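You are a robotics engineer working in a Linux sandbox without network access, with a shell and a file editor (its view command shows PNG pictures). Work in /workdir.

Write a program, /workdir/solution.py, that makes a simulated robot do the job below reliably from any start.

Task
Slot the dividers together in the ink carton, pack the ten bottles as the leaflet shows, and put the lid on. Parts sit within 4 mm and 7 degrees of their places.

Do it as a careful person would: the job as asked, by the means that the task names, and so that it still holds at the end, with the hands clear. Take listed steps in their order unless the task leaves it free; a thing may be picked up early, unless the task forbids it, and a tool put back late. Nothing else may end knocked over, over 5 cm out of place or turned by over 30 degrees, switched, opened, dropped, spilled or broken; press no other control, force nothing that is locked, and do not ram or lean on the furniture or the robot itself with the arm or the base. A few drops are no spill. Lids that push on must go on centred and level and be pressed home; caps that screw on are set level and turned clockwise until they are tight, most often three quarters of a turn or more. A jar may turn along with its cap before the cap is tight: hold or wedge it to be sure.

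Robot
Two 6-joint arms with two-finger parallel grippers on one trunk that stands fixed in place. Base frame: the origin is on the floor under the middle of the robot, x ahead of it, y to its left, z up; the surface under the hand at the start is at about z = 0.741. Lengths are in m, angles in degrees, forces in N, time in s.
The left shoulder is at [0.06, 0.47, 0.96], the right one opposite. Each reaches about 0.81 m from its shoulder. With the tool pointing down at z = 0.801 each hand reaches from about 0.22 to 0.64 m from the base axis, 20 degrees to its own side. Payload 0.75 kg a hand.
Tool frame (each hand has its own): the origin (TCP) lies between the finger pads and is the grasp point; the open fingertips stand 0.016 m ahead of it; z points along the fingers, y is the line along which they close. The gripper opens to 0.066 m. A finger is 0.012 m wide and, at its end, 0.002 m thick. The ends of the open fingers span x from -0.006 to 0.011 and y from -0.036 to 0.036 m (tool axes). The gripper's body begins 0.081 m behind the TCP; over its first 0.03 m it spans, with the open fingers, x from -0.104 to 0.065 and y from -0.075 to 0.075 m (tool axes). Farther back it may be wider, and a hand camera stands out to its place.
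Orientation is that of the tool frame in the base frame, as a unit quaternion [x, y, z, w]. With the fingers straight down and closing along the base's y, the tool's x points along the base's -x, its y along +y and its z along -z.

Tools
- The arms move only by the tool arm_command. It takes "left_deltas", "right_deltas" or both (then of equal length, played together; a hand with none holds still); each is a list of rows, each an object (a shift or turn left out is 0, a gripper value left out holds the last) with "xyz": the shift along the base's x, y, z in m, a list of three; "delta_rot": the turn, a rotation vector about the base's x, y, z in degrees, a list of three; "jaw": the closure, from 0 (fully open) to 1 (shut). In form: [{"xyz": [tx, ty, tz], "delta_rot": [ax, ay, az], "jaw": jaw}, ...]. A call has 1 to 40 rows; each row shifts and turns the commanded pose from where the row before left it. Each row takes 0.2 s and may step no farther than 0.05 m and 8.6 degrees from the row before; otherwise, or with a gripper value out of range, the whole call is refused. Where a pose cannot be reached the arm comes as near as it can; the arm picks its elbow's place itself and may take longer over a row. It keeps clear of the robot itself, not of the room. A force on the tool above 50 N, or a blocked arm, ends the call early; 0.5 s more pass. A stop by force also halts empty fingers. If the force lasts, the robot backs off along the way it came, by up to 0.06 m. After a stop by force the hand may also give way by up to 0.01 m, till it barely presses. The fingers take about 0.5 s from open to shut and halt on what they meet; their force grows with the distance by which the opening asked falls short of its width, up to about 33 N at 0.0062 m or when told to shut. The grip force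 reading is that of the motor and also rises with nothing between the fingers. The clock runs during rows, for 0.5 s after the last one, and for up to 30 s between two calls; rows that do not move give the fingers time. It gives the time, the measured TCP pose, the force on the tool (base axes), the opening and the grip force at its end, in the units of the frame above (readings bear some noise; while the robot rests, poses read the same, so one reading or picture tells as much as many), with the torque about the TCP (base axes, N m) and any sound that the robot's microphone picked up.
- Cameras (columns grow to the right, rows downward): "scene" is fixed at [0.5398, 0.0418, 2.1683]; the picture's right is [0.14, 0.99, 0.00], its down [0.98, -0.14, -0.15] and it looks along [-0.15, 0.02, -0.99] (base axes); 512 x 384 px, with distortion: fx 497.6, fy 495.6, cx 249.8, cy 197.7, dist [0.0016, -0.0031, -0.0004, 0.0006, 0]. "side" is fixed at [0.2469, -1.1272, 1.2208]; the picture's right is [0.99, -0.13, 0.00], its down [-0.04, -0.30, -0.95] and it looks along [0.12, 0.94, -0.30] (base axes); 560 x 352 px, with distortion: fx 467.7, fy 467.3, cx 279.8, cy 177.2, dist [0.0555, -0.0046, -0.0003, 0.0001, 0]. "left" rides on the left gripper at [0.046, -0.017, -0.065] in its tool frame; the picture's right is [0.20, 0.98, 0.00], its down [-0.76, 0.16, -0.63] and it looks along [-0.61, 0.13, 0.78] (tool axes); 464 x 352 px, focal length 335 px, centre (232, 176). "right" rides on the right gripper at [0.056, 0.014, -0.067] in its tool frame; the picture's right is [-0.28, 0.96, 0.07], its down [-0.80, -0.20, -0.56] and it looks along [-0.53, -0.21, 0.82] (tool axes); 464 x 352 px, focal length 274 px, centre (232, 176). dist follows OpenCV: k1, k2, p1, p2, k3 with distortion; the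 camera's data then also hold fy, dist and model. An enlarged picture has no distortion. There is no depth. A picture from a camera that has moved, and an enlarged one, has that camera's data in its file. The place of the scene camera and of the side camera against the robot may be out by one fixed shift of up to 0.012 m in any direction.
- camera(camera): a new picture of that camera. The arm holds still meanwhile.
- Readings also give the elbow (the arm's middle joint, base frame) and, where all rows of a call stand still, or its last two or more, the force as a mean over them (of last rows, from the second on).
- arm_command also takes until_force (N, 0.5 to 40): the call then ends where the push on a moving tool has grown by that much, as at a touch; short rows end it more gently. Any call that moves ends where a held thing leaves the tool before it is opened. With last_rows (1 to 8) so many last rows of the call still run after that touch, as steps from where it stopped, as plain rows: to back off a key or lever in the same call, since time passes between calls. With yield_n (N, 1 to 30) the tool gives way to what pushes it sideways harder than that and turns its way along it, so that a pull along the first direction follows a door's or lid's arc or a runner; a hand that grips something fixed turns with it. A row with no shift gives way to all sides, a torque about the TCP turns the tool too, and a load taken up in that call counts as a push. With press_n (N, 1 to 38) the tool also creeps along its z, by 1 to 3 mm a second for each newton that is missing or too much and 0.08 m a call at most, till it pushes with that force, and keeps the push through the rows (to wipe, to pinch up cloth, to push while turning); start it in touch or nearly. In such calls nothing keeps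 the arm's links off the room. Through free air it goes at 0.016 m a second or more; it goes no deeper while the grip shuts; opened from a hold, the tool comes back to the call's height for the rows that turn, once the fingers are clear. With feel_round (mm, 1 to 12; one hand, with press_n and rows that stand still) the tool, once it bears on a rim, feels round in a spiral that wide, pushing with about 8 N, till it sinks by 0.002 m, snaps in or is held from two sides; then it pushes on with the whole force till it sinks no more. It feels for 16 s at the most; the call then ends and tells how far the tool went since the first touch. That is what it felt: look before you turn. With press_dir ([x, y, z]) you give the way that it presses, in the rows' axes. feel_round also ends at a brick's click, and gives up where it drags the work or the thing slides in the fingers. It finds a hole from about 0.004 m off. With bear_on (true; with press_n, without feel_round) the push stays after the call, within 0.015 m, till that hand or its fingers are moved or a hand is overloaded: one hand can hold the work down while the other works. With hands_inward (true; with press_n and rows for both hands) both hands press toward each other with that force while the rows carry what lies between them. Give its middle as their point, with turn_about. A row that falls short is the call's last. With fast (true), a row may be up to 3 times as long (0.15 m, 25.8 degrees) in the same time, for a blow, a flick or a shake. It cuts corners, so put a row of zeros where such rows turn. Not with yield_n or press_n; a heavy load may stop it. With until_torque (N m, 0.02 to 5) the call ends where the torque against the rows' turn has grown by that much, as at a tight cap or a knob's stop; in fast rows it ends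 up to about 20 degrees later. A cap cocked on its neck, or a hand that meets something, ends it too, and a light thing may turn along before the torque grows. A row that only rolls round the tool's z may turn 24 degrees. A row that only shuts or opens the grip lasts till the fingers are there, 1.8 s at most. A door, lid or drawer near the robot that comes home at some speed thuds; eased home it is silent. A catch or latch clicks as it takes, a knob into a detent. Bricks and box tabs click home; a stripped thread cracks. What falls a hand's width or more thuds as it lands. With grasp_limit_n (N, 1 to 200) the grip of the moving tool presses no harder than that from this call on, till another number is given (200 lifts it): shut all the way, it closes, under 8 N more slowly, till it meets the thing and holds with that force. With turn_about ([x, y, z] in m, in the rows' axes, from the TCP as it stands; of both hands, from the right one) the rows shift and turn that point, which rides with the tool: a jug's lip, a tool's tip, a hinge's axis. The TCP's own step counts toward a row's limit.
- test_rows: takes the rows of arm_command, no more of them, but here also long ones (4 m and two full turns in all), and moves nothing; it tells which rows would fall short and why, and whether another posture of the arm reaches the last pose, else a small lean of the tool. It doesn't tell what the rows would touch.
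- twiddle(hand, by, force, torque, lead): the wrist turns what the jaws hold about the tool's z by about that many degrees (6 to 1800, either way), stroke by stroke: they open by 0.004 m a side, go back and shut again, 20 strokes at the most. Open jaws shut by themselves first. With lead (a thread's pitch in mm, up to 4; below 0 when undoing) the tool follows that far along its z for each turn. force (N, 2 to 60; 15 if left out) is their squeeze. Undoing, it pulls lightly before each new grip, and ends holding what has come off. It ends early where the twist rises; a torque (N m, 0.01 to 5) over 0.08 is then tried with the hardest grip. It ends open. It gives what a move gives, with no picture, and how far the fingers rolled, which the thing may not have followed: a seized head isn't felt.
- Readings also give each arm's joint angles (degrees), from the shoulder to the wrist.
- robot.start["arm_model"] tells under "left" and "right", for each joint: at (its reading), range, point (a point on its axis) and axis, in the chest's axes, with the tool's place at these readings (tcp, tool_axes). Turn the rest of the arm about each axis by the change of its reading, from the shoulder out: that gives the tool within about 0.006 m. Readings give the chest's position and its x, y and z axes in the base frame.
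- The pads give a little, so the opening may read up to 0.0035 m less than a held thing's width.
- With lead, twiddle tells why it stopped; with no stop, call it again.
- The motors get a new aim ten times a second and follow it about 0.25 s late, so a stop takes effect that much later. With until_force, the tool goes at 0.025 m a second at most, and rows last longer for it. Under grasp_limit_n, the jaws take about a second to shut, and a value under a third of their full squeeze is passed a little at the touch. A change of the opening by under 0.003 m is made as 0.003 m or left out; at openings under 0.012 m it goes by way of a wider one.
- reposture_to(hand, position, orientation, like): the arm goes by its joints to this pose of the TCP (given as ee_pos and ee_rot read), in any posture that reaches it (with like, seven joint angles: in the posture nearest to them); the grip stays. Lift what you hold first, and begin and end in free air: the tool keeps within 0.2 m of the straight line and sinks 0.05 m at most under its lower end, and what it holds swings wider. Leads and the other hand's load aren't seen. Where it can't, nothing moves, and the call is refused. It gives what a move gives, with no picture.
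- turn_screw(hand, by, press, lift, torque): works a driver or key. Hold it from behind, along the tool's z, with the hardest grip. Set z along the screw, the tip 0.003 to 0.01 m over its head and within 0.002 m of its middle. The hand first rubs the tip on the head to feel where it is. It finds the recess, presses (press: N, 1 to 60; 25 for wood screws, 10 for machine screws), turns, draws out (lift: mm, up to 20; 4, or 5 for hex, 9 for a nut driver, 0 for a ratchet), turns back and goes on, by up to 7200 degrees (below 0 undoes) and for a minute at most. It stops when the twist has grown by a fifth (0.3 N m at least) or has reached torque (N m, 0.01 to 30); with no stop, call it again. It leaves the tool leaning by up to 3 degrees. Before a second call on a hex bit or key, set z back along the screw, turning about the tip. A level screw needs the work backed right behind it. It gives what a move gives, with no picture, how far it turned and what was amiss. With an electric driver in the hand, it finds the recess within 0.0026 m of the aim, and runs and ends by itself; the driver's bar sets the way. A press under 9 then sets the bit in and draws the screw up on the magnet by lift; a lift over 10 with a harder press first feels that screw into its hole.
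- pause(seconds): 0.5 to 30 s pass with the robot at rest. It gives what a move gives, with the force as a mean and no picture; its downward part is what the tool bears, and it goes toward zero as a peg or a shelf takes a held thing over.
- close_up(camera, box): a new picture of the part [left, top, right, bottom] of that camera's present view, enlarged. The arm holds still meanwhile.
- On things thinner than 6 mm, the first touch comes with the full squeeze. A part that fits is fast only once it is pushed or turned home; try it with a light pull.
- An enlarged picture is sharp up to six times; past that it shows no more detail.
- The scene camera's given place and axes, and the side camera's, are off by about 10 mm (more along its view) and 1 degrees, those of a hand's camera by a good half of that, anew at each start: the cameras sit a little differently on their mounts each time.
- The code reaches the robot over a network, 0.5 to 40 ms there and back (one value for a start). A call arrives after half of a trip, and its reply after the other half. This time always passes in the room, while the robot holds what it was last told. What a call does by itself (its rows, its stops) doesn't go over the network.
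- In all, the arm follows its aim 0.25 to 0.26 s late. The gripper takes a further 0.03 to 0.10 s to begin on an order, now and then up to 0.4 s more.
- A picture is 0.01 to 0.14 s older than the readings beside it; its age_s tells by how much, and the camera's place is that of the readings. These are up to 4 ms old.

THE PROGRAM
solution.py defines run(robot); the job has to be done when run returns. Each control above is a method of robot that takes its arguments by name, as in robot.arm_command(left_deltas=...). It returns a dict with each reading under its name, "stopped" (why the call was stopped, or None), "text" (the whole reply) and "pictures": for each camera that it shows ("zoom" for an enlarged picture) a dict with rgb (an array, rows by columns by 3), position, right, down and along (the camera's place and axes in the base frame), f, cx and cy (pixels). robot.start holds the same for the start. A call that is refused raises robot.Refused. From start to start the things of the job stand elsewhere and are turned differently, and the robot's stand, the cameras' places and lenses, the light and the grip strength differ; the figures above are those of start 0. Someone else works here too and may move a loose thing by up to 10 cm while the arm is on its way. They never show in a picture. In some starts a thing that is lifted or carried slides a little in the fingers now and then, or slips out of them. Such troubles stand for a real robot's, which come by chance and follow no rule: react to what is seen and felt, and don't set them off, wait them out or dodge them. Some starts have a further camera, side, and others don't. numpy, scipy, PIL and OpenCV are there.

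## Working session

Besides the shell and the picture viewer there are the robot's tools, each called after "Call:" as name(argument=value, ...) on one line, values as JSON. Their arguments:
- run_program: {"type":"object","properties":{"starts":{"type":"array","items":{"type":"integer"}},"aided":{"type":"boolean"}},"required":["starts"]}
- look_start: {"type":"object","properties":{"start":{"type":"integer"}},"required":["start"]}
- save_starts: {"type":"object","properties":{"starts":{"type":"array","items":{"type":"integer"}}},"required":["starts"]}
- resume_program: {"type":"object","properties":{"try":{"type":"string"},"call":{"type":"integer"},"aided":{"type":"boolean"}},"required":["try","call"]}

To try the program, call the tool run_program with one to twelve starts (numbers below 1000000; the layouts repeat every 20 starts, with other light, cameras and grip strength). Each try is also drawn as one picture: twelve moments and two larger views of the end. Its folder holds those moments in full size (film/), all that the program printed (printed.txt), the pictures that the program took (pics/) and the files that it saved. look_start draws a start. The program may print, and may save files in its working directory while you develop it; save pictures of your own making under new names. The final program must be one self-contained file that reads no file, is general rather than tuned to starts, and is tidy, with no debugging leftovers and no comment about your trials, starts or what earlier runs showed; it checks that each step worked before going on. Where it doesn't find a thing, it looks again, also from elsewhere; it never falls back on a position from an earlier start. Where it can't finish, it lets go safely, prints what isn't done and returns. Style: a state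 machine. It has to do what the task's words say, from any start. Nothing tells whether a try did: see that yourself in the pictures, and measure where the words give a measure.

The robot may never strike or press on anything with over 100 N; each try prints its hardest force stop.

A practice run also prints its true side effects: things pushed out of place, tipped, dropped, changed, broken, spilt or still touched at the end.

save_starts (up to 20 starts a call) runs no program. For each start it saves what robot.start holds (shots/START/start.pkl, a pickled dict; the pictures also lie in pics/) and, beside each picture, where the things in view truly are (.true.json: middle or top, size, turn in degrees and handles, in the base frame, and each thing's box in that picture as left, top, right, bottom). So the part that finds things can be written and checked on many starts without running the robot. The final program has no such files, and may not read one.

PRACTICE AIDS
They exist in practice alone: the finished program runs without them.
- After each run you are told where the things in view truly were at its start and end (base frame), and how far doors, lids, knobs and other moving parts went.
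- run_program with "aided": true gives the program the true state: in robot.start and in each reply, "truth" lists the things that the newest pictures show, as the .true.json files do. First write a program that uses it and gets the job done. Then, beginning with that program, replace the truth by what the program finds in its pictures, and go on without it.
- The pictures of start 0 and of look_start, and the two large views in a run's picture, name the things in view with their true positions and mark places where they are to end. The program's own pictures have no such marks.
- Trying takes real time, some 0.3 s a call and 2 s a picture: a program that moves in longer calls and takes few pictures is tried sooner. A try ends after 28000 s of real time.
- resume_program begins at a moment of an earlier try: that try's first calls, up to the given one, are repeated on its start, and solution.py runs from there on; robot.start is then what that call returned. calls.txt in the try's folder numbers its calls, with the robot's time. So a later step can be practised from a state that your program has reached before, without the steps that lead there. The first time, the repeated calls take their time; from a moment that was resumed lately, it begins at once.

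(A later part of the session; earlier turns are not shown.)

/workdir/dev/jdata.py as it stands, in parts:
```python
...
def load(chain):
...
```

```bash
cd /workdir && cat src/70_job.py
```

```text
# --------------------------------------------------------------------------- the state machine

MOST_SETBACKS = 3
SEEKING_PLACES = [(x, side * y) for side in (1, -1)
                  for x, y in ((0.5, 0.5), (0.3, 0.35), (0.3, 0.1), (0.55, 0.15), (0.75, 0.2))]

NUDGED = spread(1.5, 1.5, 0, 0, 0, 0.8)
SHOVED = spread(7, 7, 0, 0, 0, 4)
JOGGED = spread(0.6, 0.5, 0.1, 1, 0.1, 0.7)
SEATED = spread(1, 1, 1.5, 1, 1, 0.7)
TOTTERING = spread(1, 1, 1, 5, 0.5, 0.5)
GRIPPED = spread(0.5, 0.3, 0.5, 0.5, 0.6, 0.4)
SLIPPED = spread(3, 0.3, 6, 1, 5, 0.5)


class Job:
    """Each state is a method that does one step, checks it and returns the next state."""

    def __init__(self, robot):
        self.robot, self.world = robot, World()
        left, right = self.arms = [Arm(robot, self.world, side) for side in ("left", "right")]
        left.partner, right.partner = right, left
        self.cameras = Cameras(robot, self.world, self.arms)
        self.planner = Planner(self.world, self.arms)
        self.inks = self.left_end = self.overview = None
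        self.calibrated = self.carton_placed = self.rack_placed = False
        self.move = self.helper = self.steadying_grip = None
        self.tries = self.setbacks = 0

    def run(self, state):
        while state:
            try:
                state = state()
            except (Setback, self.robot.Refused) as setback:
                print(f"Setback: {setback}.")
                self.setbacks += 1
                state = (self.report if state == self.give_up
                         else self.recover if self.setbacks <= MOST_SETBACKS else self.give_up)

    # What is to be done.

    def steps(self):
        """The leaflet's steps: for each the parts that it takes and their seats in the carton."""
        world, sized = self.world, self.world.sized
        steps = [([world.long_divider], sized(0, 0, [FLOOR]))]
        for slots in (SLOTS[:2], SLOTS[2:]):
            steps.append((world.short_dividers, sized(slots, 0, FLOOR) @ turn("z", np.pi / 2)))
        for column, ink in zip(range(2, -3, -1), np.repeat(self.inks, (2, 1, 2))):
            steps.append(([bottle for bottle in world.bottles if bottle.shape is BOTTLES[ink]],
                          sized(self.left_end * column * CELL_PITCH, [-21.8, 21.8], FLOOR)))
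        return steps + [([world.lid], sized(0, 0, [FLOOR + BOTTLE_HEIGHT + WALL - LID_SIZE[2]]))]

    # Looking.

    def use(self, arm):
        for other in self.arms:
            if other not in (arm, self.helper):
                other.park()

    def measure_all(self, picture):
        """Measures the things near a hand's camera, nearest first."""
        def distance(thing):
            return norm((thing.pose - picture.frame.pose)[:3, 3]) - thing.shape.extent

        things = [thing for thing in self.world.things if thing.found and len(thing.shape.edges)]
        for thing in sorted(things, key=distance):
            if distance(thing) < 0.4:
                self.world.measure(picture, thing)

    def measure_with_contents(self, picture, holder):
        """Measures a thing on the table and what stands in it; tells for each whether it is there."""
        world = self.world
        seen = {holder: world.measure(picture, holder, NUDGED, SHOVED)}
        for thing in world.riders(holder.frame) if seen[holder] is not False else ():
            seen[thing] = world.measure(picture, thing, JOGGED, 4 * JOGGED)
        return seen

    def survey(self):
        """Checks from above that the things on the table are still there, and looks for the others."""
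        world = self.world
        self.use(None)
        self.overview = picture = self.cameras.overview()
        for thing in world.riders(world.table):
            if thing is not world.leaflet and world.measure(picture, thing, NUDGED) is False:
                world.lose(thing)
        world.search(picture)
        self.inks = self.inks or world.read_leaflet(picture)
        return self.seek if self.calibrated else self.calibrate

    def seek(self):
        """Looks with the hands' cameras for whatever the scene camera has not shown."""
        world = self.world
        for x, y in SEEKING_PLACES:
            if self.inks and all(thing.found for thing in world.things if thing is not world.rack):
                break
            place = world.table.pose @ shift(x, y, 0.03)
            arm = self.arms[y < 0]
            goal = arm.viewpoint(place, 0.25, (20 + 100 * (x - 0.4)) * DEG)
            if goal is not None:
                self.use(arm)
                arm.travel(goal, room=0.04, rest=1)
                picture = self.cameras.from_hand(arm)
                world.search(picture)
                self.inks = self.inks or world.read_leaflet(picture)
        missing = {thing.name for thing in world.things if not thing.found} - {"rack"}
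        if missing or not self.inks:
            raise Setback(f"not found: {', '.join(sorted(missing)) or 'the order of the inks'}")
        return self.carry if self.is_holding() else self.choose

    def calibrate(self):
        """Each hand looks at the things near it from many sides, which shows up its errors."""
        world = self.world
        views = ((0.24, 10, 0, 0), (0.16, 0, 0, 80), (0.16, 20, 20, -80), (0.14, 35, -20, 30),
                 (0.12, 10, -15, -130), (0.12, 30, 15, 130), (0.10, 15, 0, 0))
        for arm in self.arms:
            self.use(arm)
            near = [thing for thing in [world.carton, world.rack, world.lid] + world.bottles
                    if thing.found and self.planner.nearest_arm(thing) is arm]
            near.sort(key=lambda thing: norm((thing.pose - SHOULDERS[arm.side])[:2, 3]) - thing.shape.extent)
            for k, (thing, (distance, *angles)) in enumerate(zip(itertools.cycle(near), views)):
                goal = arm.viewpoint(raised(thing.pose, 0.05), distance, *np.multiply(angles, DEG))
                if goal is not None:
                    arm.travel(goal, room=0.04, gap=FULL_GAP, rest=1)
                    picture = self.cameras.from_hand(arm, with_fingers=k < 2)
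                    if k < 2:
                        world.align(picture)
                    self.measure_all(picture)
        world.trace_table(self.overview)
        self.calibrated = True
        return self.seek

    # One move of one thing.

    def choose(self):
        world, planner = self.world, self.planner
        self.tries = 0
        if not self.carton_placed:
            place, in_the_way = planner.work_place()
            if in_the_way:
                self.move = planner.move_aside(in_the_way[0], reserved=place)
            elif np.allclose(place, world.carton.frame.local):
                self.carton_placed = True
                return self.choose
            else:
                self.move = planner.best_move(world.carton, world.table, place[None])
            if not self.move:
                raise Setback("the carton cannot be brought within reach")
            return self.inspect
        if world.long_divider.seat is None:
            self.left_end = np.sign(world.carton.pose[:2, 0] @ [0.3, 1])
        for parts, seats in self.steps():
            seats = np.array([seat for seat in seats if not any(
                part.seat is not None and norm(part.seat - seat) < 0.01 for part in parts)])
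            if len(seats):
                loose = [part for part in parts if part.seat is None and part.found]
                if parts is world.short_dividers and len(loose) == len(parts):
                    return self.choose_first_short
                moves = [move for part in loose if (move := planner.best_move(part, world.carton.frame, seats))]
                if not moves and parts[0] not in world.dividers:
                    moves = [move for part in loose if (move := planner.move_aside(part))]
                if not moves:
                    raise Setback(f"no {parts[0].name} is within reach")
                self.move = min(moves, key=lambda move: move.cost)
                return self.inspect
        return self.finish

    def choose_first_short(self):
        """Until a short divider crosses it, the slightest jolt topples the long one; so both hands work."""
        world, planner, plans = self.world, self.planner, []
        parts, seats = self.steps()[1]
        for part, seat in itertools.product(parts, seats):
            move = planner.best_move(part, world.carton.frame, seat[None])
            if move:
                cost, grip = planner.steadying(move)
                plans.append((move.cost + cost, move, grip))
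        if not plans:
            raise Setback("no short divider is within reach")
        cost, self.move, self.steadying_grip = min(plans, key=lambda plan: plan[0])
        return self.steady if np.isfinite(cost) else self.inspect

    def steady(self):
        """The other hand sets its fingers close on both sides of the long divider."""
        world, helper = self.world, self.move.arm.partner
        self.use(helper)
        helper.travel(world.long_divider.pose @ self.steadying_grip @ shift(z=-APPROACH), gap=FULL_GAP, rest=1)
        if not self.measure_with_contents(self.cameras.from_hand(helper), world.carton).get(world.long_divider):
            raise Setback("the long divider is not where it was")
        self.helper = helper
        helper.reach(world.long_divider.pose @ self.steadying_grip, 0.028)
        helper.set_gap(0.007)
        return self.inspect

    def dismiss_helper(self):
        helper, self.helper = self.helper, None
        if helper:
            helper.set_gap(0.024)
            helper.withdraw()

    def grasp_pose(self):
        return self.move.thing.pose @ self.move.symmetry @ self.move.grip

    def inspect(self):
        """Looks at the thing from just before the grasp, as it may have been moved."""
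        arm, thing, rack = self.move.arm, self.move.thing, self.world.rack
        self.use(arm)
        arm.travel(self.grasp_pose() @ shift(z=-APPROACH), gap=FULL_GAP, rest=1)
        holder = rack if thing.frame.parent is rack.frame else thing
        if not self.measure_with_contents(self.cameras.from_hand(arm), holder).get(thing):
            raise Setback(f"the {thing.name} is not where it was")
        return self.pull_rack if holder is rack and not self.rack_placed else self.grasp

    def pull_rack(self):
        """A rack that stands right by the robot's body is drawn out a little, by the divider in it."""
        move, rack, pull = self.move, self.world.rack, self.planner.rack_pull()
        self.rack_placed = True
        if not pull.any():
            return self.grasp
        move.arm.reach(self.grasp_pose(), move.handling.opening)
        move.arm.set_gap(0.006)
        start = move.arm.pose
        move.arm.go(shift(*pull) @ move.arm.intent, pace=0.006)
        rack.frame.put(self.world.table, shift(*step_between(start, move.arm.pose)[:2]) @ rack.frame.local, SPOTTED)
        move.arm.set_gap(move.handling.opening)
        move.arm.withdraw()
        return self.choose

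    def grasp(self):
        arm, goal = self.move.arm, self.grasp_pose()
        arm.reach(goal, self.move.handling.opening)
        self.grip(goal)
        arm.go(raised(arm.intent, 0.025), pace=0.008, touching=True)
        self.feel_load()
        arm.go(raised(goal, CARRYING_HEIGHT))
        return self.carry

    def grip(self, goal):
        """Shuts the fingers; the thing then rides with the hand, squared up between the pads."""
        move = self.move
        move.arm.set_gap(0, move.handling.force)
        miss = to_pose(to_step(inv(move.arm.pose) @ goal) * [1, 0, 1, 0, 1, 0])
        move.thing.frame.put(move.arm.tool, miss @ inv(move.grip), GRIPPED)
        self.feel_load()

    def is_holding(self):
        move = self.move
        return (move is not None and move.thing.frame.parent is move.arm.tool
                and move.handling.width / 4 < move.arm.gap < move.handling.width + 3 * MM)

    def feel_load(self):
        if not self.is_holding():
            raise Setback(f"the {self.move.thing.name} is not in the fingers")

    def look_at_load(self):
        move = self.move
        self.feel_load()
        picture = self.cameras.from_hand(move.arm)
        if self.world.measure(picture, move.thing, GRIPPED, SLIPPED, pivot=move.grip[:3, 3]) is False:
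            raise Setback(f"the {move.thing.name} does not sit in the fingers as it should")
        return picture

    def target(self):
        """Where the held thing is to go; a seat moves with the dividers that border it."""
        move, offset = self.move, np.zeros(3)
        top = (move.place @ self.world.sized(z=CARD_HEIGHT))[:, 3]
        for divider in self.world.dividers:
            frame = divider.frame
            if divider.seat is not None and frame.parent is move.base and abs(inv(frame.nominal)[1] @ top) < 0.03:
                offset += frame.nominal[:3, 1] * ((inv(frame.nominal) - inv(frame.local))[1] @ top) / 2
        return move.base.pose @ shift(*offset * (move.thing is not self.world.lid)) @ move.place

    def place_pose(self, lift=0.0):
        """The tool pose that has the held thing so far above its place."""
        return raised(self.target() @ inv(self.move.thing.frame.local), lift)

    def lift(self):
        return self.move.thing.pose[2, 3] - self.target()[2, 3]

    def entry(self):
        """The lift at which the held thing meets the carton's rim."""
        if self.move.seat is None:
            return 0.0
        return CARTON_SIZE[2] * MM * self.world.scale - self.move.seat[2, 3]

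    def is_in_place(self, tolerance):
        return np.all(np.abs(to_step(inv(self.move.base.pose @ self.move.place) @ self.move.thing.pose)) < tolerance)

    def carry(self):
        self.feel_load()
        self.move.arm.travel(self.place_pose(CARRYING_HEIGHT - self.move.place[2, 3]), room=0.008)
        return self.align

    def align(self):
        arm, thing, world = self.move.arm, self.move.thing, self.world
        self.look_at_load()
        arm.go(self.place_pose(self.entry() + 0.03), pace=0.01)
        arm.go(self.place_pose(self.entry() + 0.017), pace=0.007, rest=1)
        picture = self.look_at_load()
        if self.move.seat is not None:
            seen = self.measure_with_contents(picture, world.carton)
            if seen[world.carton] is False:
                raise Setback("the carton is not where it was")
        arm.go(self.place_pose(self.entry() + 0.005), pace=0.005)
        if self.move.seat is not None:
            arm.settle(self.place_pose(), thing.frame.local[:3, 3], tries=8)
        return self.lower

    def lower(self):
        """Goes down in stages. An arm that trails its command and gains nothing is blocked."""
        arm, thing, entry = self.move.arm, self.move.thing, self.entry()
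        stages = [lift for lift in (entry - 0.005, entry - 0.013, entry - 0.028, 0.012) if 0.006 < lift < entry]
        if thing is not self.world.long_divider:
            stages += [-0.001, -0.004, -0.008, -0.014, -0.022]
        for lift in sorted(stages, reverse=True):
            before = self.lift()
            arm.go(self.place_pose(lift), pace=0.003 if before > entry - 0.008 else 0.005, touching=True)
            self.feel_load()
            lag, stuck = self.lift() - lift, before - self.lift() < 1.5 * MM
            if self.lift() < (2.5 if stuck else 1.2) * MM:
                return self.release
            if lag > (0.008 if stuck else 0.016) + 0.004 * min(self.tries, 4) * (self.lift() < entry - 0.008):
                return self.back_off
        return self.stand_up if thing is self.world.long_divider else self.back_off

    def stand_up(self):
        """The long divider stands on its edge only if it is let go without any load on it.

        The fingers stay close on both sides until it is seen to stand.
        """
        move, world = self.move, self.world
        arm, divider = move.arm, move.thing
        for lift in (0.0015, 0, -0.002, -0.005):
            arm.go(self.place_pose(lift), pace=0.003, touching=True)
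            if self.lift() < 2.5 * MM:
                break
        else:
            return self.back_off
        arm.set_gap(0.014, rest=6)
        divider.frame.put(move.base, inv(move.base.pose) @ raised(divider.pose, -self.lift()), TOTTERING)
        if not self.measure_with_contents(self.cameras.from_hand(arm), world.carton).get(divider):
            raise Setback("the long divider is not between the fingers")
        if self.is_in_place(spread(2, 1.5, 2, 2.5, 1, 0.8)):
            return self.release
        self.grip(divider.pose @ move.grip)
        arm.go(self.place_pose(0.025), pace=0.01, touching=True)
        arm.go(self.place_pose(0.01), pace=0.005)
        self.tries += 1
        if self.tries > 12:
            raise Setback("the long divider does not stand")
        return self.stand_up

    def back_off(self):
        self.move.arm.go(self.place_pose(self.entry() + 0.045), pace=0.01)
        self.tries += 1
        if self.tries > 8:
            raise Setback(f"the {self.move.thing.name} does not go in")
        return self.align

    def release(self):
        move = self.move
        arm, thing = move.arm, move.thing
        if thing is self.world.lid:
            arm.go(self.place_pose(-0.01), pace=0.004, touching=True)
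            arm.go(self.place_pose(), pace=0.004, touching=True)
        arm.set_gap(move.handling.opening)
        if move.seat is None:
            pose = thing.pose
            thing.frame.put(move.base, shift(*pose[:2, 3]) @ turn("z", yaw_of(pose)), 2 * NUDGED + KNOWN)
        else:
            thing.frame.put(move.base, move.place, SEATED)
        arm.withdraw()
        return self.verify

    def verify(self):
        move, world = self.move, self.world
        holder = move.thing if move.seat is None else world.carton
        seen = self.measure_with_contents(self.cameras.from_hand(move.arm), holder)
        if not seen.get(move.thing):
            raise Setback(f"the {move.thing.name} is not where it was put")
        if self.helper and seen[world.long_divider] is False:
            raise Setback("the long divider no longer stands")
        move.thing.seat = move.seat
        self.carton_placed |= move.thing is world.carton
        self.setbacks *= move.seat is None
        self.dismiss_helper()
        return self.choose

    # After a setback, and at the end.

    def recover(self):
        """Gets the working hand clear, so that everything can be looked at again."""
        move = self.move
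        if move:
            if move.thing.frame.parent is move.arm.tool and not self.is_holding():
                self.world.lose(move.thing)
                move.thing.frame.put(self.world.table, inv(self.world.table.pose) @ move.thing.pose, KNOWN)
                move.arm.set_gap(move.handling.opening)
            move.arm.rise()
        if not self.is_holding():
            self.dismiss_helper()
        return self.survey

    def give_up(self):
        return self.report

    def finish(self):
        self.use(None)
        return self.report

    def report(self):
        world = self.world
        left = [part.name for part in world.dividers + world.bottles + [world.lid] if part.seat is None]
        print(f"Not done, not in place: {', '.join(left)}." if left else "The carton is packed and its lid is on.")


def run(robot):
    job = Job(robot)
    job.run(job.survey)
```

```bash
cd /workdir && cat dev/harness.py dev/ck.py dev/ed.py dev/launch.sh dev/sum.py dev/lg.py dev/tr.py dev/held_data.py; ls dev; cat dev/hooks.py 2>/dev/null
```

```text
import os; os.environ['OMP_NUM_THREADS']=os.environ['OPENBLAS_NUM_THREADS']='1'
import sys,re,glob,pickle,time,traceback; sys.path[:0]=['/workdir/dev','/workdir']
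from dbg import *
np.set_printoptions(precision=1,suppress=True,linewidth=200,floatmode='fixed')
U=spread(1,1,1,1,1,1)
class Done(BaseException): pass
class Rec:
    def __init__(s,robot): s.r=robot; s.start=robot.start; s.Refused=robot.Refused; s.f=open('replies.pkl','wb'); pickle.dump(robot.start,s.f); s.n=0; s.t=0; s.truth=[]; s.last={}
    def __getattr__(s,name):
        def call(**kw):
            r=getattr(s.r,name)(**kw); pickle.dump((name,kw,r),s.f); s.f.flush(); s.n+=1; s.t=r.get('time',s.t); s.truth=r.get('truth',[])
            if 'time' in r: s.last=r
            return r
        return call
class Replay:
    class Refused(Exception): pass
    def __init__(s,d,upto=1e9): s.f=open(d+'/replies.pkl','rb'); s.start=pickle.load(s.f); s.n=0; s.t=0; s.truth=[]; s.upto=upto; s.last={}
    def __getattr__(s,name):
        def call(**kw):
            try: n,k,r=pickle.load(s.f)
            except EOFError: raise Done
            if n!=name or s.n>=s.upto or k.get('camera')!=kw.get('camera'): raise Done
            s.n+=1; s.t=r.get('time',s.t); s.truth=r.get('truth',[])
            if 'time' in r: s.last=r
            return r
        return call
def shapes():
    d={k:v for k,v in vars(main).items() if isinstance(v,Shape)}; d.update(BOTTLES); return d
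def save(job,R,state,out):
    os.makedirs(out+'/ck',exist_ok=True); f=out+'/ck/%03d_%.1f_%s.pkl'%(R.n,R.t,state)
    if glob.glob(out+'/ck/%03d_*'%R.n): return
    names={id(v):k for k,v in shapes().items()}
    class Pk(pickle.Pickler):
        def persistent_id(s,o): return 'robot' if o is R else names.get(id(o)) or ('none' if isinstance(o,Picture) and job.calibrated else None)
    with open(f,'wb') as h: pickle.dump((R.n,state,[R.last.get(s+'_ee_pos') for s in('left','right')],vars(R).get('origin')),h); Pk(h).dump(job)
def load(f,R):
    S=shapes()
    class Un(pickle.Unpickler):
        def persistent_load(s,p): return R if p=='robot' else S.get(p)
    h=open(f,'rb'); R.n,state,_,origin=pickle.load(h); R.origin=origin or os.path.abspath(os.path.dirname(f)+'/..')
    R.last=R.start; R.t=R.start['time']; R.start=pickle.load(open(R.origin+'/replies.pkl','rb')); job=Un(h).load(); fresh=Job(R)
    for a,b in [(job,fresh),(job.world,fresh.world),(job.cameras,fresh.cameras),*zip(job.arms,fresh.arms),*zip(job.world.things,fresh.world.things)]:
        for k,v in vars(b).items(): vars(a).setdefault(k,v)
    return job,state
def find_ck(start):
    for f in sorted(glob.glob('/workdir/runs/*/ck/*.pkl'),key=lambda f:(abs(float(os.path.basename(f).split('_')[1])-start['time']),f))[:60]:
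        pos=pickle.load(open(f,'rb'))[2]
        if pos[0] is not None and norm(np.subtract(pos,[start[s+'_ee_pos'] for s in('left','right')]))<.002: return f
    raise RuntimeError('no checkpoint')
def go(R,out='.',show=(),hook=None,ck=None,keep=None):
    first=None
    if R.start.get('time',0)>0 and not ck: ck=find_ck(R.start); print('resumed',ck)
    if ck: job,first=load(ck,R)
    else: job=Job(R)
    log=open(out+'/log.txt','w'); w=job.world; P=lambda *a: print(re.sub(r'(?<=\S) +',' ',' '.join(map(str,a))).replace('[ ','[').replace('-0.0','0').replace('.0 ',' ').replace('.0]',']'),file=log,flush=True); pend=[]
    os.makedirs(out+'/ov',exist_ok=True)
    def flush():
        for n,p,bad in pend:
            if bad or n in show: cv2.imwrite(out+'/ov/%03d.png'%n,overlay(w,p,k=2 if p.rgb.shape[1]<700 else 1))
        pend.clear()
    def wrap(cls,name,after=None,before=None):
        if not hasattr(cls,name): return
        f=getattr(cls,name)
        def g(s,*a,**k):
            b=before(s,*a,**k) if before else None; r=f(s,*a,**k)
            if after: after(s,r,b,*a,**k)
            return r
        g.__name__=name; setattr(cls,name,g)
    def rel(t):
        m=job.move; T=m.base.pose@m.place; e=step_between(T,t.pose); C=m.base.pose[:3,:3].T; s='est %s'%(np.r_[C@e[:3],C@e[3:]]/U)
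        c=[u for u in R.truth if 'carton' in u['name']]; us=[u for u in R.truth if u['name'].split()[-1]==t.name.split()[-1]]
        if c and us and m.seat is not None:
            h=us[0]['size'][2]/2; u=min(us,key=lambda u:norm(u['centre']-(t.pose@shift(z=h))[:3,3]-(c[0]['centre']-(w.carton.pose@shift(z=.031))[:3,3])))
            s+=' true-est %s tilt %s'%((C@(np.subtract(u['centre'],c[0]['centre'])-((t.pose@w.sized(z=(BOTTLE_HEIGHT if 'bottle' in t.name else CARD_HEIGHT)/2))-w.carton.pose@w.sized(z=CARTON_SIZE[2]/2))[:3,3]))*1000,u['tilt'])
        return s
    for name,f in list(vars(Job).items()):
        if name in 'pull_rack steady choose_first_short stand_up survey seek calibrate choose inspect grasp carry align lower back_off release verify recover finish press give_up read_leaflet look_closer place_carton final_check set_down'.split():
            def aft(s,r,b,name=name):
                flush(); m=s.move; x=''
                if name.startswith('choose') and m and r in(s.inspect,s.steady): x='%s %s cost %.1f at %s -> %s %s q %s'%(m.arm.side,m.thing.name,m.cost,m.thing.pose[:2,3]*1000,'seat' if m.seat is not None else 'table',np.r_[m.place[:2,3]*1000,yaw_of(m.place)/DEG],m.arm.joints.reading_for(m.base.pose@m.place@m.grip)/DEG)+' tilt %.0f'%(180-tilt_of(m.grip)/DEG)
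                if name in ('stand_up','align','lower','verify','press'): x=rel(m.thing)
                if name=='survey': x='missing %s %s'%([t.name for t in w.things if not t.found],s.inks)
                if name=='calibrate': x='L %.1f '%(w.scale*220)+' '.join(str(w.belief.mean[A.joints.span]/DEG) for A in s.arms)
                P('%d t%.0f %s>%s %s'%(R.n,R.t,name.upper(),getattr(r,'__name__',r),x))
            wrap(Job,name,aft,lambda s,name=name: keep and save(s,R,name,keep))
    wrap(Cameras,'develop',lambda s,r,b,*a,**k: pend.append([R.n,r,False]))
    last=[None]
    wrap(World,'match',lambda s,r,b,*a,**k: last.__setitem__(0,r))
    def meas(s,r,b,p,t,*a,**k):
        m=last[0]
        if m:
            J=s.relation(p,t); P('    see',R.n,t.name,'q%.2f n%d'%(m.quality,m.count),to_step(inv(b)@inv(p.frame.pose)@t.pose)/U,'sd',np.sqrt(np.abs(np.diag(J@s.belief.cov@J.T)))[:6]/U,'' if r else 'FAIL')
            if not r and pend: pend[-1][2]=True
    wrap(World,'measure',meas,lambda s,p,t,*a,**k: inv(p.frame.pose)@t.pose)
    wrap(Arm,'drive',lambda s,r,b,*a,**k: P('      mv',R.n,s.side[0],s.pose[:3,3]*1000,'off',step_between(s.intent,s.pose)/U,'lead',(s.wish+s.sag+s.heading*s.slack-s.joints.reading)/DEG,''.join('-0+'[int(h)+1] for h in s.heading),'gap %.1f'%(s.gap*1000),'F',np.array(R.last[s.side+'_force'])),lambda *a,**k: flush())
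    main.print=lambda *a: (P('PRINT',R.n,*a),print(R.n,*a))
    if hook: hook(job,P)
    try: job.run(*([getattr(job,first)] if first else [job.survey]))
    except Done: pass
    except Exception: P(traceback.format_exc()); print(traceback.format_exc()[-600:])
    flush(); return job
try: from hooks import hook
except ImportError: hook=None
def run(robot):
    R=Rec(robot); t=time.process_time(); job=go(R,keep='.',hook=hook); w=job.world
    print('packed',sum(t.seat is not None for t in w.things),'cpu %.0f'%(time.process_time()-t))
    for cam in ('side','scene'):
        if cam in robot.start['pictures']:
            c=robot.start['pictures'][cam]; d=raised(w.carton.pose,.05)[:3,3]-c['position']; z=d@c['along']; H,W=c['rgb'].shape[:2]
            u=c['cx']+c['f']*(d@c['right'])/z; v=c['cy']+c['f']*(d@c['down'])/z; k=.17*c['f']/z
            robot.close_up(camera=cam,box=[max(0,int(u-k)),max(0,int(v-k*.7)),min(W,int(u+k)),min(H,int(v+k*.7))])
if __name__=='__main__':
    os.makedirs('/tmp/rp',exist_ok=True); show=[int(x) for x in sys.argv[2:]]
    go(Replay(sys.argv[1],max(show) if show else 1e9),'/tmp/rp',show,keep=sys.argv[1] if os.environ.get('KEEP') else None)
import build; build.build()
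from harness import *
def at(run,n):
    d=glob.glob('/workdir/runs/'+run+'*')[0]; R=Replay(d); cks=sorted(glob.glob(d+'/ck/*'),key=lambda f:int(os.path.basename(f).split('_')[0]))
    num=lambda f:int(os.path.basename(f).split('_')[0])
    f=[c for c in cks if num(c)<=n][-1]
    for _ in range(num(f)-(num(cks[0]) if R.start['time']>0 else 0)): pickle.load(R.f)
    job,state=load(f,R); return job,R,state
def rep(f,*pairs):
    f='/workdir/src/'+f if '/' not in f else f
    import glob; f=glob.glob(f+'*')[0]; s=open(f).read()
    for a,b in zip(pairs[::2],pairs[1::2]):
        assert s.count(a)==1,(s.count(a),a)
        s=s.replace(a,b)
    open(f,'w').write(s)
def between(f,a,b,new):
    import glob; f=glob.glob('/workdir/src/'+f+'*')[0]; s=open(f).read()
    i=s.index(a); j=s.index(b,i) if b else len(s)
    open(f,'w').write(s[:i]+new+s[j:])
#!/bin/bash
cd /workdir && python3 dev/build.py && mkdir -p frozen && rm -f frozen/*.py && cp dev/main.py dev/harness.py dev/dbg.py frozen/ && { [ -f dev/hooks.py ] && cp dev/hooks.py frozen/; true; }
sed -i "s#/workdir/dev#/workdir/frozen#g" frozen/*.py
echo "import sys; sys.path.insert(0,'/workdir/frozen'); from harness import run" > solution.py
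import glob,sys,re,collections
for d in sorted(sum([glob.glob('/workdir/runs/'+a+'*') for a in sys.argv[1:]],[])):
    L=open(d+'/log.txt').read().split('\n'); print('==',d.split('/')[-1],[l for l in L if l[:1].isdigit()][-1][:40]); out=[]; cur=None
    for l in L:
        m=re.match(r'(\d+) t\d+ CHOOSE\w*>(inspect|steady) (\w)\w+ (\w+).* cost (\S+) .*-> (\w+)',l)
        if m and not (out and out[-1].startswith(m[1]+':')): out.append('%s:%s.%s%s'%(m[1],m[3],m[4][:4],'~' if m[6]=='table' else ''))
        elif out:
            if 'BACK_OFF' in l: out[-1]+='b'.upper()
            if 'STAND_UP>stand' in l: out[-1]+='S'
            if 'Setback' in l: out[-1]+='!'
    print(' '.join(out)); F=collections.defaultdict(list)
    for l in L:
        if 'FAIL' in l: F[' '.join(l.split(' q')[0].split()[2:])].append(int(l.split()[1]))
    print('  fails',{k:v[:6]+([len(v)*-1] if len(v)>6 else []) for k,v in F.items()})
import sys,glob,re
d=glob.glob('/workdir/runs/'+sys.argv[1]+'*')[0]; a,b=int(sys.argv[2]),int(sys.argv[3]); skip=sys.argv[4] if len(sys.argv)>4 else None
for l in open(d+'/log.txt'):
    m=re.search(r'\d+',l)
    if m and a<=int(m[0])<=b and not (skip and re.search(skip,l)): print(re.sub(r' lead \[.*?\]','',l.strip())[:170])
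import pickle,sys,glob
d=glob.glob('/workdir/runs/'+sys.argv[1]+'*')[0]; a,b=int(sys.argv[2]),int(sys.argv[3]); names=sys.argv[4:]
f=open(d+'/replies.pkl','rb'); s=pickle.load(f); n=0; last=None
if s['time']>0: n=int(sorted(glob.glob(d+'/ck/*'))[0].split('/')[-1][:3])
while True:
    try: name,kw,r=pickle.load(f)
    except EOFError: break
    n+=1
    if a<=n<=b:
        x=[(u['name'][:8],[round(c*1000) for c in u['centre']],u.get('tilt')) for u in r.get('truth',[]) if any(k in u['name'] for k in names)]
        extra={k:v for k,v in r.items() if 'sound' in k}
        if x!=last or extra: print(n,x,extra or '')
        last=x
from ck import *
os.makedirs('/tmp/held',exist_ok=True)
def cases(pats):
    for d in sorted(sum([glob.glob('/workdir/runs/'+a+'*') for a in pats],[])):
        if d[-3:] in('204','209','211'): continue
        R=Replay(d); reps=[]
        while len(reps)<620:
            try: reps.append(pickle.load(R.f))
            except EOFError: break
        for f in sorted(glob.glob(d+'/ck/*_align.pkl')):
            n=int(os.path.basename(f).split('_')[0])
            if n>=len(reps): continue
            R=Replay(d); job,_=load(f,R)
            if job.move.seat is None: continue
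            R.close_up=lambda **k: reps[n][2]
            p=job.cameras.from_hand(job.move.arm); T=reps[n-1][2].get('truth',[]); t=job.move.thing; w=job.world
            c=[u for u in T if 'carton' in u['name']]; us=[u for u in T if u['name']==t.name or 'bottle' in t.name and 'bottle' in u['name']]
            if not(c and us): continue
            u=max(us,key=lambda u:u['centre'][2])
            def err(t=t,u=u,c=c,w=w): return t.pose[:3,:3].T@(np.subtract(u['centre'],c[0]['centre'])-((t.pose@w.sized(z=(BOTTLE_HEIGHT if 'bottle' in t.name else CARD_HEIGHT)/2))-w.carton.pose@w.sized(z=CARTON_SIZE[2]/2))[:3,3])*1000
            yield d[-3:],n,job,p,err,u['tilt']
if __name__=='__main__':
  for s,n,job,p,err,tilt in cases(['020','023']):
    m=job.move; t=m.thing; w=job.world
    if 'divider' not in t.name or (t.name[0]=='s' and s not in('214','206','212')): continue
    mean,cov=w.belief.mean.copy(),w.belief.cov.copy(); out=''
    for D in (spread(1.5,.1,3,.3,2,.2),spread(3,.1,6,.3,9,.2)):
        w.belief.mean,w.belief.cov=mean.copy(),cov.copy(); t.frame.put(m.arm.tool,t.frame.nominal,KNOWN); e0=err(); t.frame.loosen(D,m.grip[:3,3]); M=w.match(p,t); w.absorb(p,t,M)
        out+=' | q%.2f %s t%.0f'%(M.quality,err(),tilt_of(t.pose)/DEG)
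    print(s,n,t.name[0],job.tries,e0,'t%d'%tilt,out)
__pycache__
al.py
arm1.py
build.py
ck.py
dbg.py
ed.py
exp_aided1.py
harness.py
held_data.py
jdata.py
kin0.py
launch.sh
lg.py
main.py
moved.py
sum.py
surveys.py
t2.py
t3.py
t_cal.py
t_detect.py
t_dims.py
t_ik.py
t_keep.py
t_rack.py
tr.py
```

```bash
cd /workdir && python3 dev/sum.py 023 | grep -v fails | cut -c1-330; cat dev/jdata.py | head -40; cat dev/dbg.py | head -30
```

```text
== 023_start200 131 t234 GIVE_UP>report 
43:l.cart~ 64:l.long! 101:r.long! 115:r.long! 129:r.long!
== 023_start204 327 t457 GIVE_UP>report 
41:r.blue~ 61:l.cart~ 82:l.long 93:l.longBBBBBBBB!!!!
== 023_start205 2748 t3215 GIVE_UP>report 
42:l.cart~ 63:l.long!S 112:l.shor 149:l.shor 175:l.shor 199:l.shor 225:l.blue 249:r.blue~ 273:r.blue~ 294:r.blue~ 314:r.blue~ 336:r.blue~ 356:r.blue~ 376:r.blue~ 396:r.blue~ 416:r.blue~ 436:r.blue~ 456:r.blue~ 476:r.blue~ 496:r.blue~ 516:r.blue~ 537:r.blue~ 557:r.blue~ 577:r.blue~ 598:r.blue~ 619:r.blue~ 640:r.blue~ 660:r.blue~ 
== 023_start206 555 t699 GIVE_UP>report 
42:l.cart~ 64:l.longS 99:l.shor 137:l.shor 165:l.shorB 206:l.shor 230:l.blue 256:r.blue 282:r.blue 308:r.blue 332:r.blac 365:r.blac 390:r.red 415:r.red 447:r.red 473:r.red~ 494:r.red!!!!
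== 023_start207 576 t753 FINISH>report 
43:r.blue~ 64:l.cart~ 85:l.long 115:l.shor 154:l.shor 189:l.shor 221:l.shor 250:l.red 282:r.red 311:r.red 344:r.red 376:l.blac 404:r.blac 438:r.blue 464:r.blue 497:r.blue 522:r.blue 546:l.lid
== 023_start208 179 t276 GIVE_UP>report 
43:l.blue~ 64:l.cart~ 87:l.longBB!!!!
== 023_start209 222 t330 GIVE_UP>report 
42:r.blue~ 65:r.blue~ 87:l.cart~BBBBBBBB!!!!
== 023_start210 588 t802 FINISH>report 
43:r.red~ 66:l.blue~ 87:l.cart~ 107:l.longS 143:l.shor 178:l.shor 208:l.shor 232:l.shor 262:l.blue 288:r.blue 313:r.blue 346:r.blue 373:r.blac 406:r.blacB 448:l.red 474:r.red 502:l.red 531:r.red 558:l.lid
== 023_start211 243 t413 GIVE_UP>report 
43:l.blac~ 66:r.red~ 87:l.cart~ 108:l.long 120:l.longB!!!!
== 023_start212 608 t786 FINISH>report 
43:r.blac~ 63:r.blue~ 84:l.cart~ 105:l.long 134:l.shor 177:l.shor 210:l.shor 234:l.shor 264:r.red 298:r.red 327:r.redB 368:r.red 393:r.blac 420:r.blac 451:r.blue 480:r.blue 505:r.blue 539:r.blue 571:l.lid
== 023_start213 540 t742 FINISH>report 
43:r.blac~ 63:r.cart~ 83:l.long 96:l.long 125:l.shor 161:l.shor 193:l.shor 217:l.shor 245:r.blue 274:r.blue 302:r.blue 329:r.blue 353:r.blac 379:r.blac 405:r.red 430:r.red 459:r.red 483:r.red 509:l.lid
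== 023_start214 265 t360 GIVE_UP>report 
41:r.blue~ 61:r.cart~ 82:l.longBB 146:l.shor 170:l.shorBBB!!!!
import sys,pickle; sys.path.insert(0,'/workdir/dev')
from main import *
def load(chain):
    out=[]; cmd={}; prev={}
    def rd(r,s):
        a=np.delete(r[s+'_joint angles'],2)*DEG*JOINT_SIGNS[s]; T=joint_frames(a)[-1]; T[:3,3]=r[s+'_ee_pos']-SHOULDERS[s][:3,3]; return joints_for(T),a
    for d,cnt in chain:
        f=open('/workdir/runs/'+d+'/replies.pkl','rb'); st=pickle.load(f)
        if not cmd:
            for s in('left','right'):
                prev[s]=rd(st,s)[0]; cmd[s]=SHOULDERS[s]@joint_frames(prev[s])[-1]; cmd[s][:3,:3]=POINTING_DOWN[:3,:3]
            n=0
        for _ in range(cnt):
            try: name,kw,r=pickle.load(f)
            except EOFError: break
            n+=1
            if name!='arm_command': continue
            s='left' if 'left_deltas' in kw else 'right'; Q=[joints_for(inv(SHOULDERS[s])@cmd[s])]
            for row in kw[s+'_deltas']:
                c=cmd[s].copy(); c[:3,3]+=row.get('xyz',[0,0,0]); c[:3,:3]=Rotation.from_rotvec(np.multiply(row.get('delta_rot',[0,0,0]),DEG)).as_matrix()@c[:3,:3]; cmd[s]=c; Q.append(joints_for(inv(SHOULDERS[s])@c))
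            q,raw=rd(r,s); fr=joint_frames(q); J=own_steps(shift(*fr[-1][:3,3]),joint_twists(fr))
            out.append(dict(n=n,s=s,Q=np.array(Q)/DEG,q=q/DEG,raw=raw/DEG,q0=prev[s]/DEG,tau=J.T@np.r_[r[s+'_force'],r[s+'_torque']],gap=r[s+'_finger_gap'],grip=r[s+'_grasp_force'],t=r['time'])); prev[s]=q
            if r['stopped']: cmd[s]=SHOULDERS[s]@fr[-1]
    return out
import sys; sys.path[:0]=['/workdir/dev','/workdir']
import main
from main import *
def overlay(w,p,things=None,k=2,crop=None):
    im=cv2.resize(p.rgb.clip(0,255).astype('u1')[...,::-1].copy(),None,fx=k,fy=k,interpolation=cv2.INTER_CUBIC)
    for c in cv2.findContours(p.clear,cv2.RETR_LIST,cv2.CHAIN_APPROX_SIMPLE)[0]: cv2.polylines(im,[(c*k).astype('i4')],True,(255,0,255))
    allp=[]
    for t in things or [t for t in w.things if t.found and t.shape is not LEAFLET]:
        o=Outline(p,t.shape,t.pose,w.scale,w.solids(t))
        if not len(o.pixels): continue
        off,st=p.edges_across(o.pixels,o.normals,o.signs,5); f,s=closest_edges(off,st,np.zeros(len(off)),2*np.hypot(.35,.15e-3*o.per_metre))
        for q,g in zip(o.pixels,s):
            u,v=((q+.5)*k).astype(int); im[max(v,0):v+1,max(u,0):u+1]=(0,255,0) if g>0.35 else (255,255,0) if g>0.12 else (255,0,255)
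        allp.append(o.pixels)
    if crop and allp:
        a=np.vstack(allp)*k; lo=np.maximum(a.min(0)-crop,0).astype(int); hi=(a.max(0)+crop).astype(int); im=im[lo[1]:hi[1],lo[0]:hi[0]]
    return im
def compare(w,truth,rigid=True):
    A=[];B=[];N=[]
    for t in w.things:
        c=[u for u in truth if u['name'].split()[-1]==t.name.split()[-1] and ('divider' not in t.name or u['name']==t.name)]
        if not t.found or not c: continue
        h={'carton':CARTON_SIZE[2],'divider':CARD_HEIGHT,'bottle':BOTTLE_HEIGHT}[t.name.split()[-1]]
        p=(t.pose@w.sized(z=h/2))[:3,3]; u=min(c,key=lambda u:norm(u['centre']-p)); A.append(p);B.append(u['centre']);N.append(t.name)
    A=np.array(A);B=np.array(B)
    if rigid:
        R=Rotation.align_vectors(B-B.mean(0),A-A.mean(0))[0]; A=R.apply(A-A.mean(0))+B.mean(0)
    return N,(A-B)*1000
```

```bash
cd /workdir/dev && export OMP_NUM_THREADS=1 && cat > j2.py <<'E'
from jdata import *
np.set_printoptions(precision=2,suppress=True,linewidth=200)
D={}
for s in (206,207,210,212,213):
    D[s]=load([('023_start%d'%s,600)])
pickle.dump(D,open('/tmp/j2.pkl','wb'))
for s,M in D.items():
  for side in('left','right'):
    ms=[m for m in M if m['s']==side]; out=''
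    for j in range(6):
        X=[];Y=[]
        for m in ms:
            d=np.diff(m['Q'][:,j]); d=d[np.abs(d)>1e-3]
            if not len(d): continue
            h=np.sign(d[-1])
            if np.all(d*h>-0.02) and (m['q'][j]-m['q0'][j])*h>0.4:
                X.append([1,h]); Y.append(m['Q'][-1,j]-m['q'][j])
        X=np.array(X);Y=np.array(Y); w=np.ones(len(Y))
        for _ in range(5):
            c=np.linalg.lstsq(X*w[:,None],Y*w,rcond=None)[0]; r=Y-X@c; sd=1.48*np.median(abs(r)); w=1/np.sqrt(1+(r/(2*sd))**2)
        out+=' | %.2f %.2f sd%.2f'%(*c,sd)
    print(s,side[0],len(ms),out)
E
python3 j2.py
```

```text
206 l 181  | -0.27 0.10 sd0.24 | -0.29 1.20 sd0.42 | -0.32 0.26 sd0.74 | 0.21 0.10 sd0.46 | -0.93 0.10 sd0.75 | -0.49 0.10 sd0.41
206 r 247  | -0.05 0.26 sd0.20 | -1.15 1.33 sd0.45 | 0.11 0.45 sd0.51 | 0.03 0.23 sd0.35 | -0.95 0.18 sd0.32 | -0.11 0.27 sd0.40
207 l 233  | -0.23 0.13 sd0.36 | -0.18 1.19 sd0.47 | -0.15 0.35 sd0.75 | 0.31 0.09 sd0.59 | -0.92 0.20 sd0.80 | -0.31 0.08 sd0.37
207 r 245  | -0.02 0.17 sd0.18 | -0.41 1.10 sd0.36 | -0.29 0.33 sd0.40 | -0.11 0.10 sd0.24 | -0.76 0.23 sd0.43 | 0.42 0.08 sd0.33
210 l 258  | -0.22 0.20 sd0.29 | -0.72 1.14 sd0.44 | 0.11 0.38 sd0.60 | 0.41 0.08 sd0.21 | -0.87 0.25 sd0.57 | -0.62 0.15 sd0.45
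210 r 225  | 0.08 0.20 sd0.19 | -0.61 1.27 sd0.83 | 0.59 0.44 sd0.84 | -0.37 0.34 sd0.81 | -1.73 0.18 sd0.60 | 0.31 0.38 sd0.80
212 l 179  | -0.19 0.11 sd0.23 | -0.04 1.06 sd0.47 | -0.12 0.37 sd0.79 | 0.26 0.20 sd0.47 | -1.20 0.18 sd1.03 | -0.50 0.21 sd0.56
212 r 318  | -0.15 0.22 sd0.23 | -0.94 1.19 sd0.74 | 0.71 0.56 sd0.53 | -0.58 0.17 sd0.30 | -1.16 0.24 sd0.35 | 0.40 0.16 sd0.34
213 l 165  | -0.11 0.16 sd0.24 | -0.09 1.03 sd0.53 | 0.48 0.30 sd0.51 | 0.32 0.27 sd0.47 | -1.67 0.27 sd1.16 | -0.32 0.15 sd0.40
213 r 276  | 0.01 0.23 sd0.12 | -0.95 1.10 sd0.46 | 0.13 0.36 sd0.33 | -0.09 0.10 sd0.21 | -0.59 0.19 sd0.36 | 0.18 0.14 sd0.32
```

```bash
cd /workdir/dev && export OMP_NUM_THREADS=1 && cat > j3.py <<'E'
from jdata import *
np.set_printoptions(precision=2,suppress=True,linewidth=200)
D=pickle.load(open('/tmp/j2.pkl','rb'))
mad=lambda r:1.48*np.median(abs(r-np.median(r))) if len(r) else np.nan
for s,M in D.items():
  for side in('left','right'):
    ms=[m for m in M if m['s']==side]; out=''
    for j in range(6):
        A=[];B=[];prev=None
        for m in ms:
            d=np.diff(m['Q'][:,j]); d=d[np.abs(d)>1e-3]
            if not len(d): continue
            h=np.sign(d[-1]); lead=m['Q'][-1,j]-m['q'][j]
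            ok=(m['q'][j]-m['q0'][j])*h>0.08
            if ok and prev and np.abs(m['q']-m['q0']).max()<4:
                (A if h==prev[0] else B).append((lead-prev[1])*h)
            prev=(h,lead) if ok else None
        out+=' | %.2f~%.2f %.2f~%.2f'%(np.median(A),mad(np.array(A)),np.median(B)/2,mad(np.array(B)))
    print(s,side[0],out)
E
python3 j3.py 2>&1 | grep -v -i warn; python3 lg.py 023_start212 195 210 see;  python3 lg.py 023_start212 222 234 see
```

```text
206 l  | -0.07~0.07 0.08~0.06 | 0.03~0.19 1.38~0.28 | -0.12~0.31 0.33~0.27 | -0.01~0.18 0.08~0.16 | -0.03~0.27 0.35~0.19 | -0.08~0.30 0.12~0.19
206 r  | -0.06~0.13 0.07~0.06 | -0.03~0.19 1.56~0.44 | 0.00~0.24 0.40~0.83 | -0.05~0.19 0.03~0.13 | -0.04~0.33 0.13~0.26 | -0.09~0.21 0.12~0.21
207 l  | -0.10~0.06 0.12~0.14 | 0.05~0.15 1.37~0.27 | -0.09~0.22 0.28~0.39 | -0.06~0.17 0.09~0.17 | -0.03~0.28 0.24~0.25 | -0.05~0.12 0.08~0.14
207 r  | -0.03~0.08 0.12~0.04 | 0.04~0.19 1.25~0.17 | -0.05~0.30 0.33~0.28 | -0.14~0.13 0.06~0.23 | -0.07~0.30 0.28~0.28 | -0.10~0.17 0.06~0.19
210 l  | -0.12~0.08 0.08~0.01 | 0.06~0.15 1.31~0.23 | -0.08~0.21 0.41~0.42 | -0.05~0.16 0.11~0.18 | -0.02~0.25 0.37~0.27 | -0.18~0.22 0.11~0.27
210 r  | -0.06~0.14 0.13~0.03 | 0.06~0.17 1.47~0.30 | -0.11~0.34 0.27~0.56 | -0.05~0.16 -0.01~0.28 | -0.08~0.30 0.15~0.37 | -0.02~0.13 0.07~0.22
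212 l  | -0.08~0.11 0.13~0.12 | -0.01~0.14 1.26~0.26 | -0.04~0.25 0.30~0.19 | -0.16~0.18 0.08~0.13 | -0.04~0.18 0.22~0.30 | -0.16~0.18 0.09~0.14
212 r  | -0.06~0.10 0.08~0.03 | 0.05~0.13 1.39~0.17 | -0.06~0.30 0.33~0.32 | -0.07~0.15 0.08~0.13 | -0.01~0.27 0.22~0.30 | -0.11~0.28 0.10~0.22
213 l  | -0.06~0.08 0.08~0.16 | 0.05~0.12 1.29~0.22 | -0.11~0.20 0.29~0.49 | -0.11~0.07 0.08~0.12 | 0.00~0.20 0.27~0.42 | -0.14~0.33 0.07~0.24
213 r  | -0.07~0.08 0.07~0.05 | 0.02~0.12 1.25~0.24 | -0.06~0.23 0.27~0.24 | -0.08~0.15 0.09~0.17 | -0.04~0.23 0.17~0.19 | -0.08~0.18 0.07~0.29
mv 195 l [289.3 -25.1 848.9] off [1.5 -1.4 2.1 -0.3 -0.2 0] -+-+-+ gap 1.6 F [-5.8 14.5 0.6]
mv 196 l [289.3 -25.9 849.1] off [1 -1.3 0.3 -0.4 -0.1 -0.2] -+-+++ gap 1.6 F [-1.7 4.8 1.5]
mv 197 l [288.7 -24.7 849] off [0.4 0 0 -0.1 0 0.4] -+-++- gap 1.6 F [-2.3 6.2 0.6]
mv 198 l [288.3 -23.6 848.4] off [0.2 0.8 -0.6 0.3 0.1 0.1] -+-+++ gap 1.6 F [-7 16.4 0.3]
mv 199 l [288.9 -25.5 848.7] off [0.8 -1.2 0.3 -0.3 -0.2 -0.2] -+-+-+ gap 1.6 F [-1 2.2 2.6]
mv 200 l [286.6 -24.6 848.5] off [-1.6 0.1 -0.1 0.1 0.5 0] -+--+- gap 1.6 F [-3.5 6.1 0.2]
mv 201 l [287.5 -23.9 846.9] off [-0.3 0.6 -1.6 0.2 0.1 -0.1] ++-+-- gap 1.6 F [-8.4 15.6 -0.8]
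201 t327 ALIGN>lower est [0.8 1.4 58.7 0.4 -0.5 -0.1] true-est [0.3 0.3 -0.5] tilt 1
mv 202 l [288.2 -23.7 839.8] off [0.3 0.4 -0.4 0.3 0.1 -0.1] ++++-- gap 1.6 F [0.4 -3.1 4.5]
mv 203 l [287.4 -22.6 831.5] off [-0.5 1.5 -0.7 0.3 0.1 -0.1] ++++-- gap 1.6 F [1.5 -4 4.1]
mv 204 l [287.8 -23.1 817.1] off [0 1 0 0.3 0.1 -0.1] ++++-- gap 1.6 F [2.7 -4.1 3.9]
mv 205 l [287.6 -22.8 800.7] off [-0.2 1.3 0.3 0.3 0.1 -0.1] ++++-- gap 1.6 F [2.2 -4.3 4.2]
mv 206 l [287.3 -22.7 788.4] off [-0.6 1.5 1.1 0.3 0.1 -0.1] ++++-- gap 1.6 F [1.5 -3.2 8.9]
206 t333 LOWER>release est [1.8 1.3 0.1 0.1 -0.3 -0.1] true-est [-0.8 -0.8 0] tilt 0
mv 207 l [287.7 -22.1 785.6] off [-0.2 2 -1.7 0.2 -0.2 -0.2] ++++-- gap 15.7 F [1.9 -5.6 3.3]
mv 208 l [286.6 -16.1 797.8] off [-1 6.4 -17.8 2 0.6 0] +--++- gap 15.7 F [-0.9 1.7 -6.1]
mv 209 l [287.5 -18 838.8] off [0.6 -0.1 1.1 -0.4 -0.2 0.1] +--++- gap 65.9 F [0.9 0.6 -5.7]
209 t336 RELEASE>verify
210 t336 VERIFY>choose est [1.4 0.5 0.9 0 -0.3 6.8] true-est [-0.4 1 -0.8] tilt 0
210 t336 CHOOSE>inspect left short divider cost 1.7 at [281.3 343.8] -> seat [20.9 0 -90] q [-64.5 34.1 93.9 -1.1 52.3 -67.5] tilt 0
mv 222 l [254.1 60.2 874.2] off [0 -0.3 -1.5 0.2 -0.2 0.1] +-+--+ gap 1.6 F [4.6 -11.4 -1]
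mv 223 l [253.6 61.3 863.9] off [-0.6 0.7 1.2 -0.1 -0.1 -0.1] +++--+ gap 1.6 F [0.3 -1.1 2.5]
mv 225 l [253.9 60.4 850.6] off [-0.2 -0.2 -0.1 0 0 0.2] +++--+ gap 1.6 F [0.6 -2.5 4.2]
225 t356 ALIGN>lower est [-0.2 0 61.8 0 0 0.2] true-est [0.2 -0.1 0.3] tilt 0
mv 226 l [254.9 60.1 843.6] off [0.8 -0.5 2.9 -0.2 -0.1 0.1] +++--+ gap 1.6 F [-0.4 -2.2 6.3]
mv 227 l [254.7 61.7 833.3] off [0.6 1.1 0.6 0 0 0.1] +++--+ gap 1.6 F [1 -2.6 4.3]
mv 228 l [255.3 61.4 817.8] off [1.1 0.8 0 0 0.1 0.1] +++--+ gap 1.6 F [0.1 -2.1 4.2]
mv 229 l [255.1 61.3 800.5] off [1 0.7 -0.3 0 0 0.1] +++--+ gap 1.6 F [0.9 -2.1 4.9]
mv 230 l [254.9 62.1 789.2] off [0.7 1.5 1.3 -0.2 0 0] +++--+ gap 1.6 F [0.7 -1.1 6.1]
230 t362 LOWER>release est [1.3 -1 0.3 0 0.2 0] true-est [-0.3 0.8 -0.2] tilt 0
mv 231 l [254.8 62.5 787.3] off [0.7 1.9 -0.6 -0.2 -0.1 -0.1] +++--+ gap 15.7 F [1 -3.8 3.7]
mv 232 l [255.7 64.2 814.7] off [0.8 1.4 -2.6 -0.1 0.1 0] +---++ gap 15.7 F [-1.5 0.3 -6.2]
mv 233 l [255.8 65.7 854.6] off [-0.1 1 -0.1 0.1 0.3 0] +---++ gap 65.9 F [0 0.3 -6.5]
233 t366 RELEASE>verify
234 t366 VERIFY>choose est [1.2 0 0.7 0.1 -0.4 0.2] true-est [0.1 0 -0.6] tilt 0
234 t366 CHOOSE>inspect left short divider cost 1.8 at [250.7 358] -> seat [-20.9 0 -90] q [-66.5 40 82.5 -1.1 57.8 -69.1] tilt 0
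```

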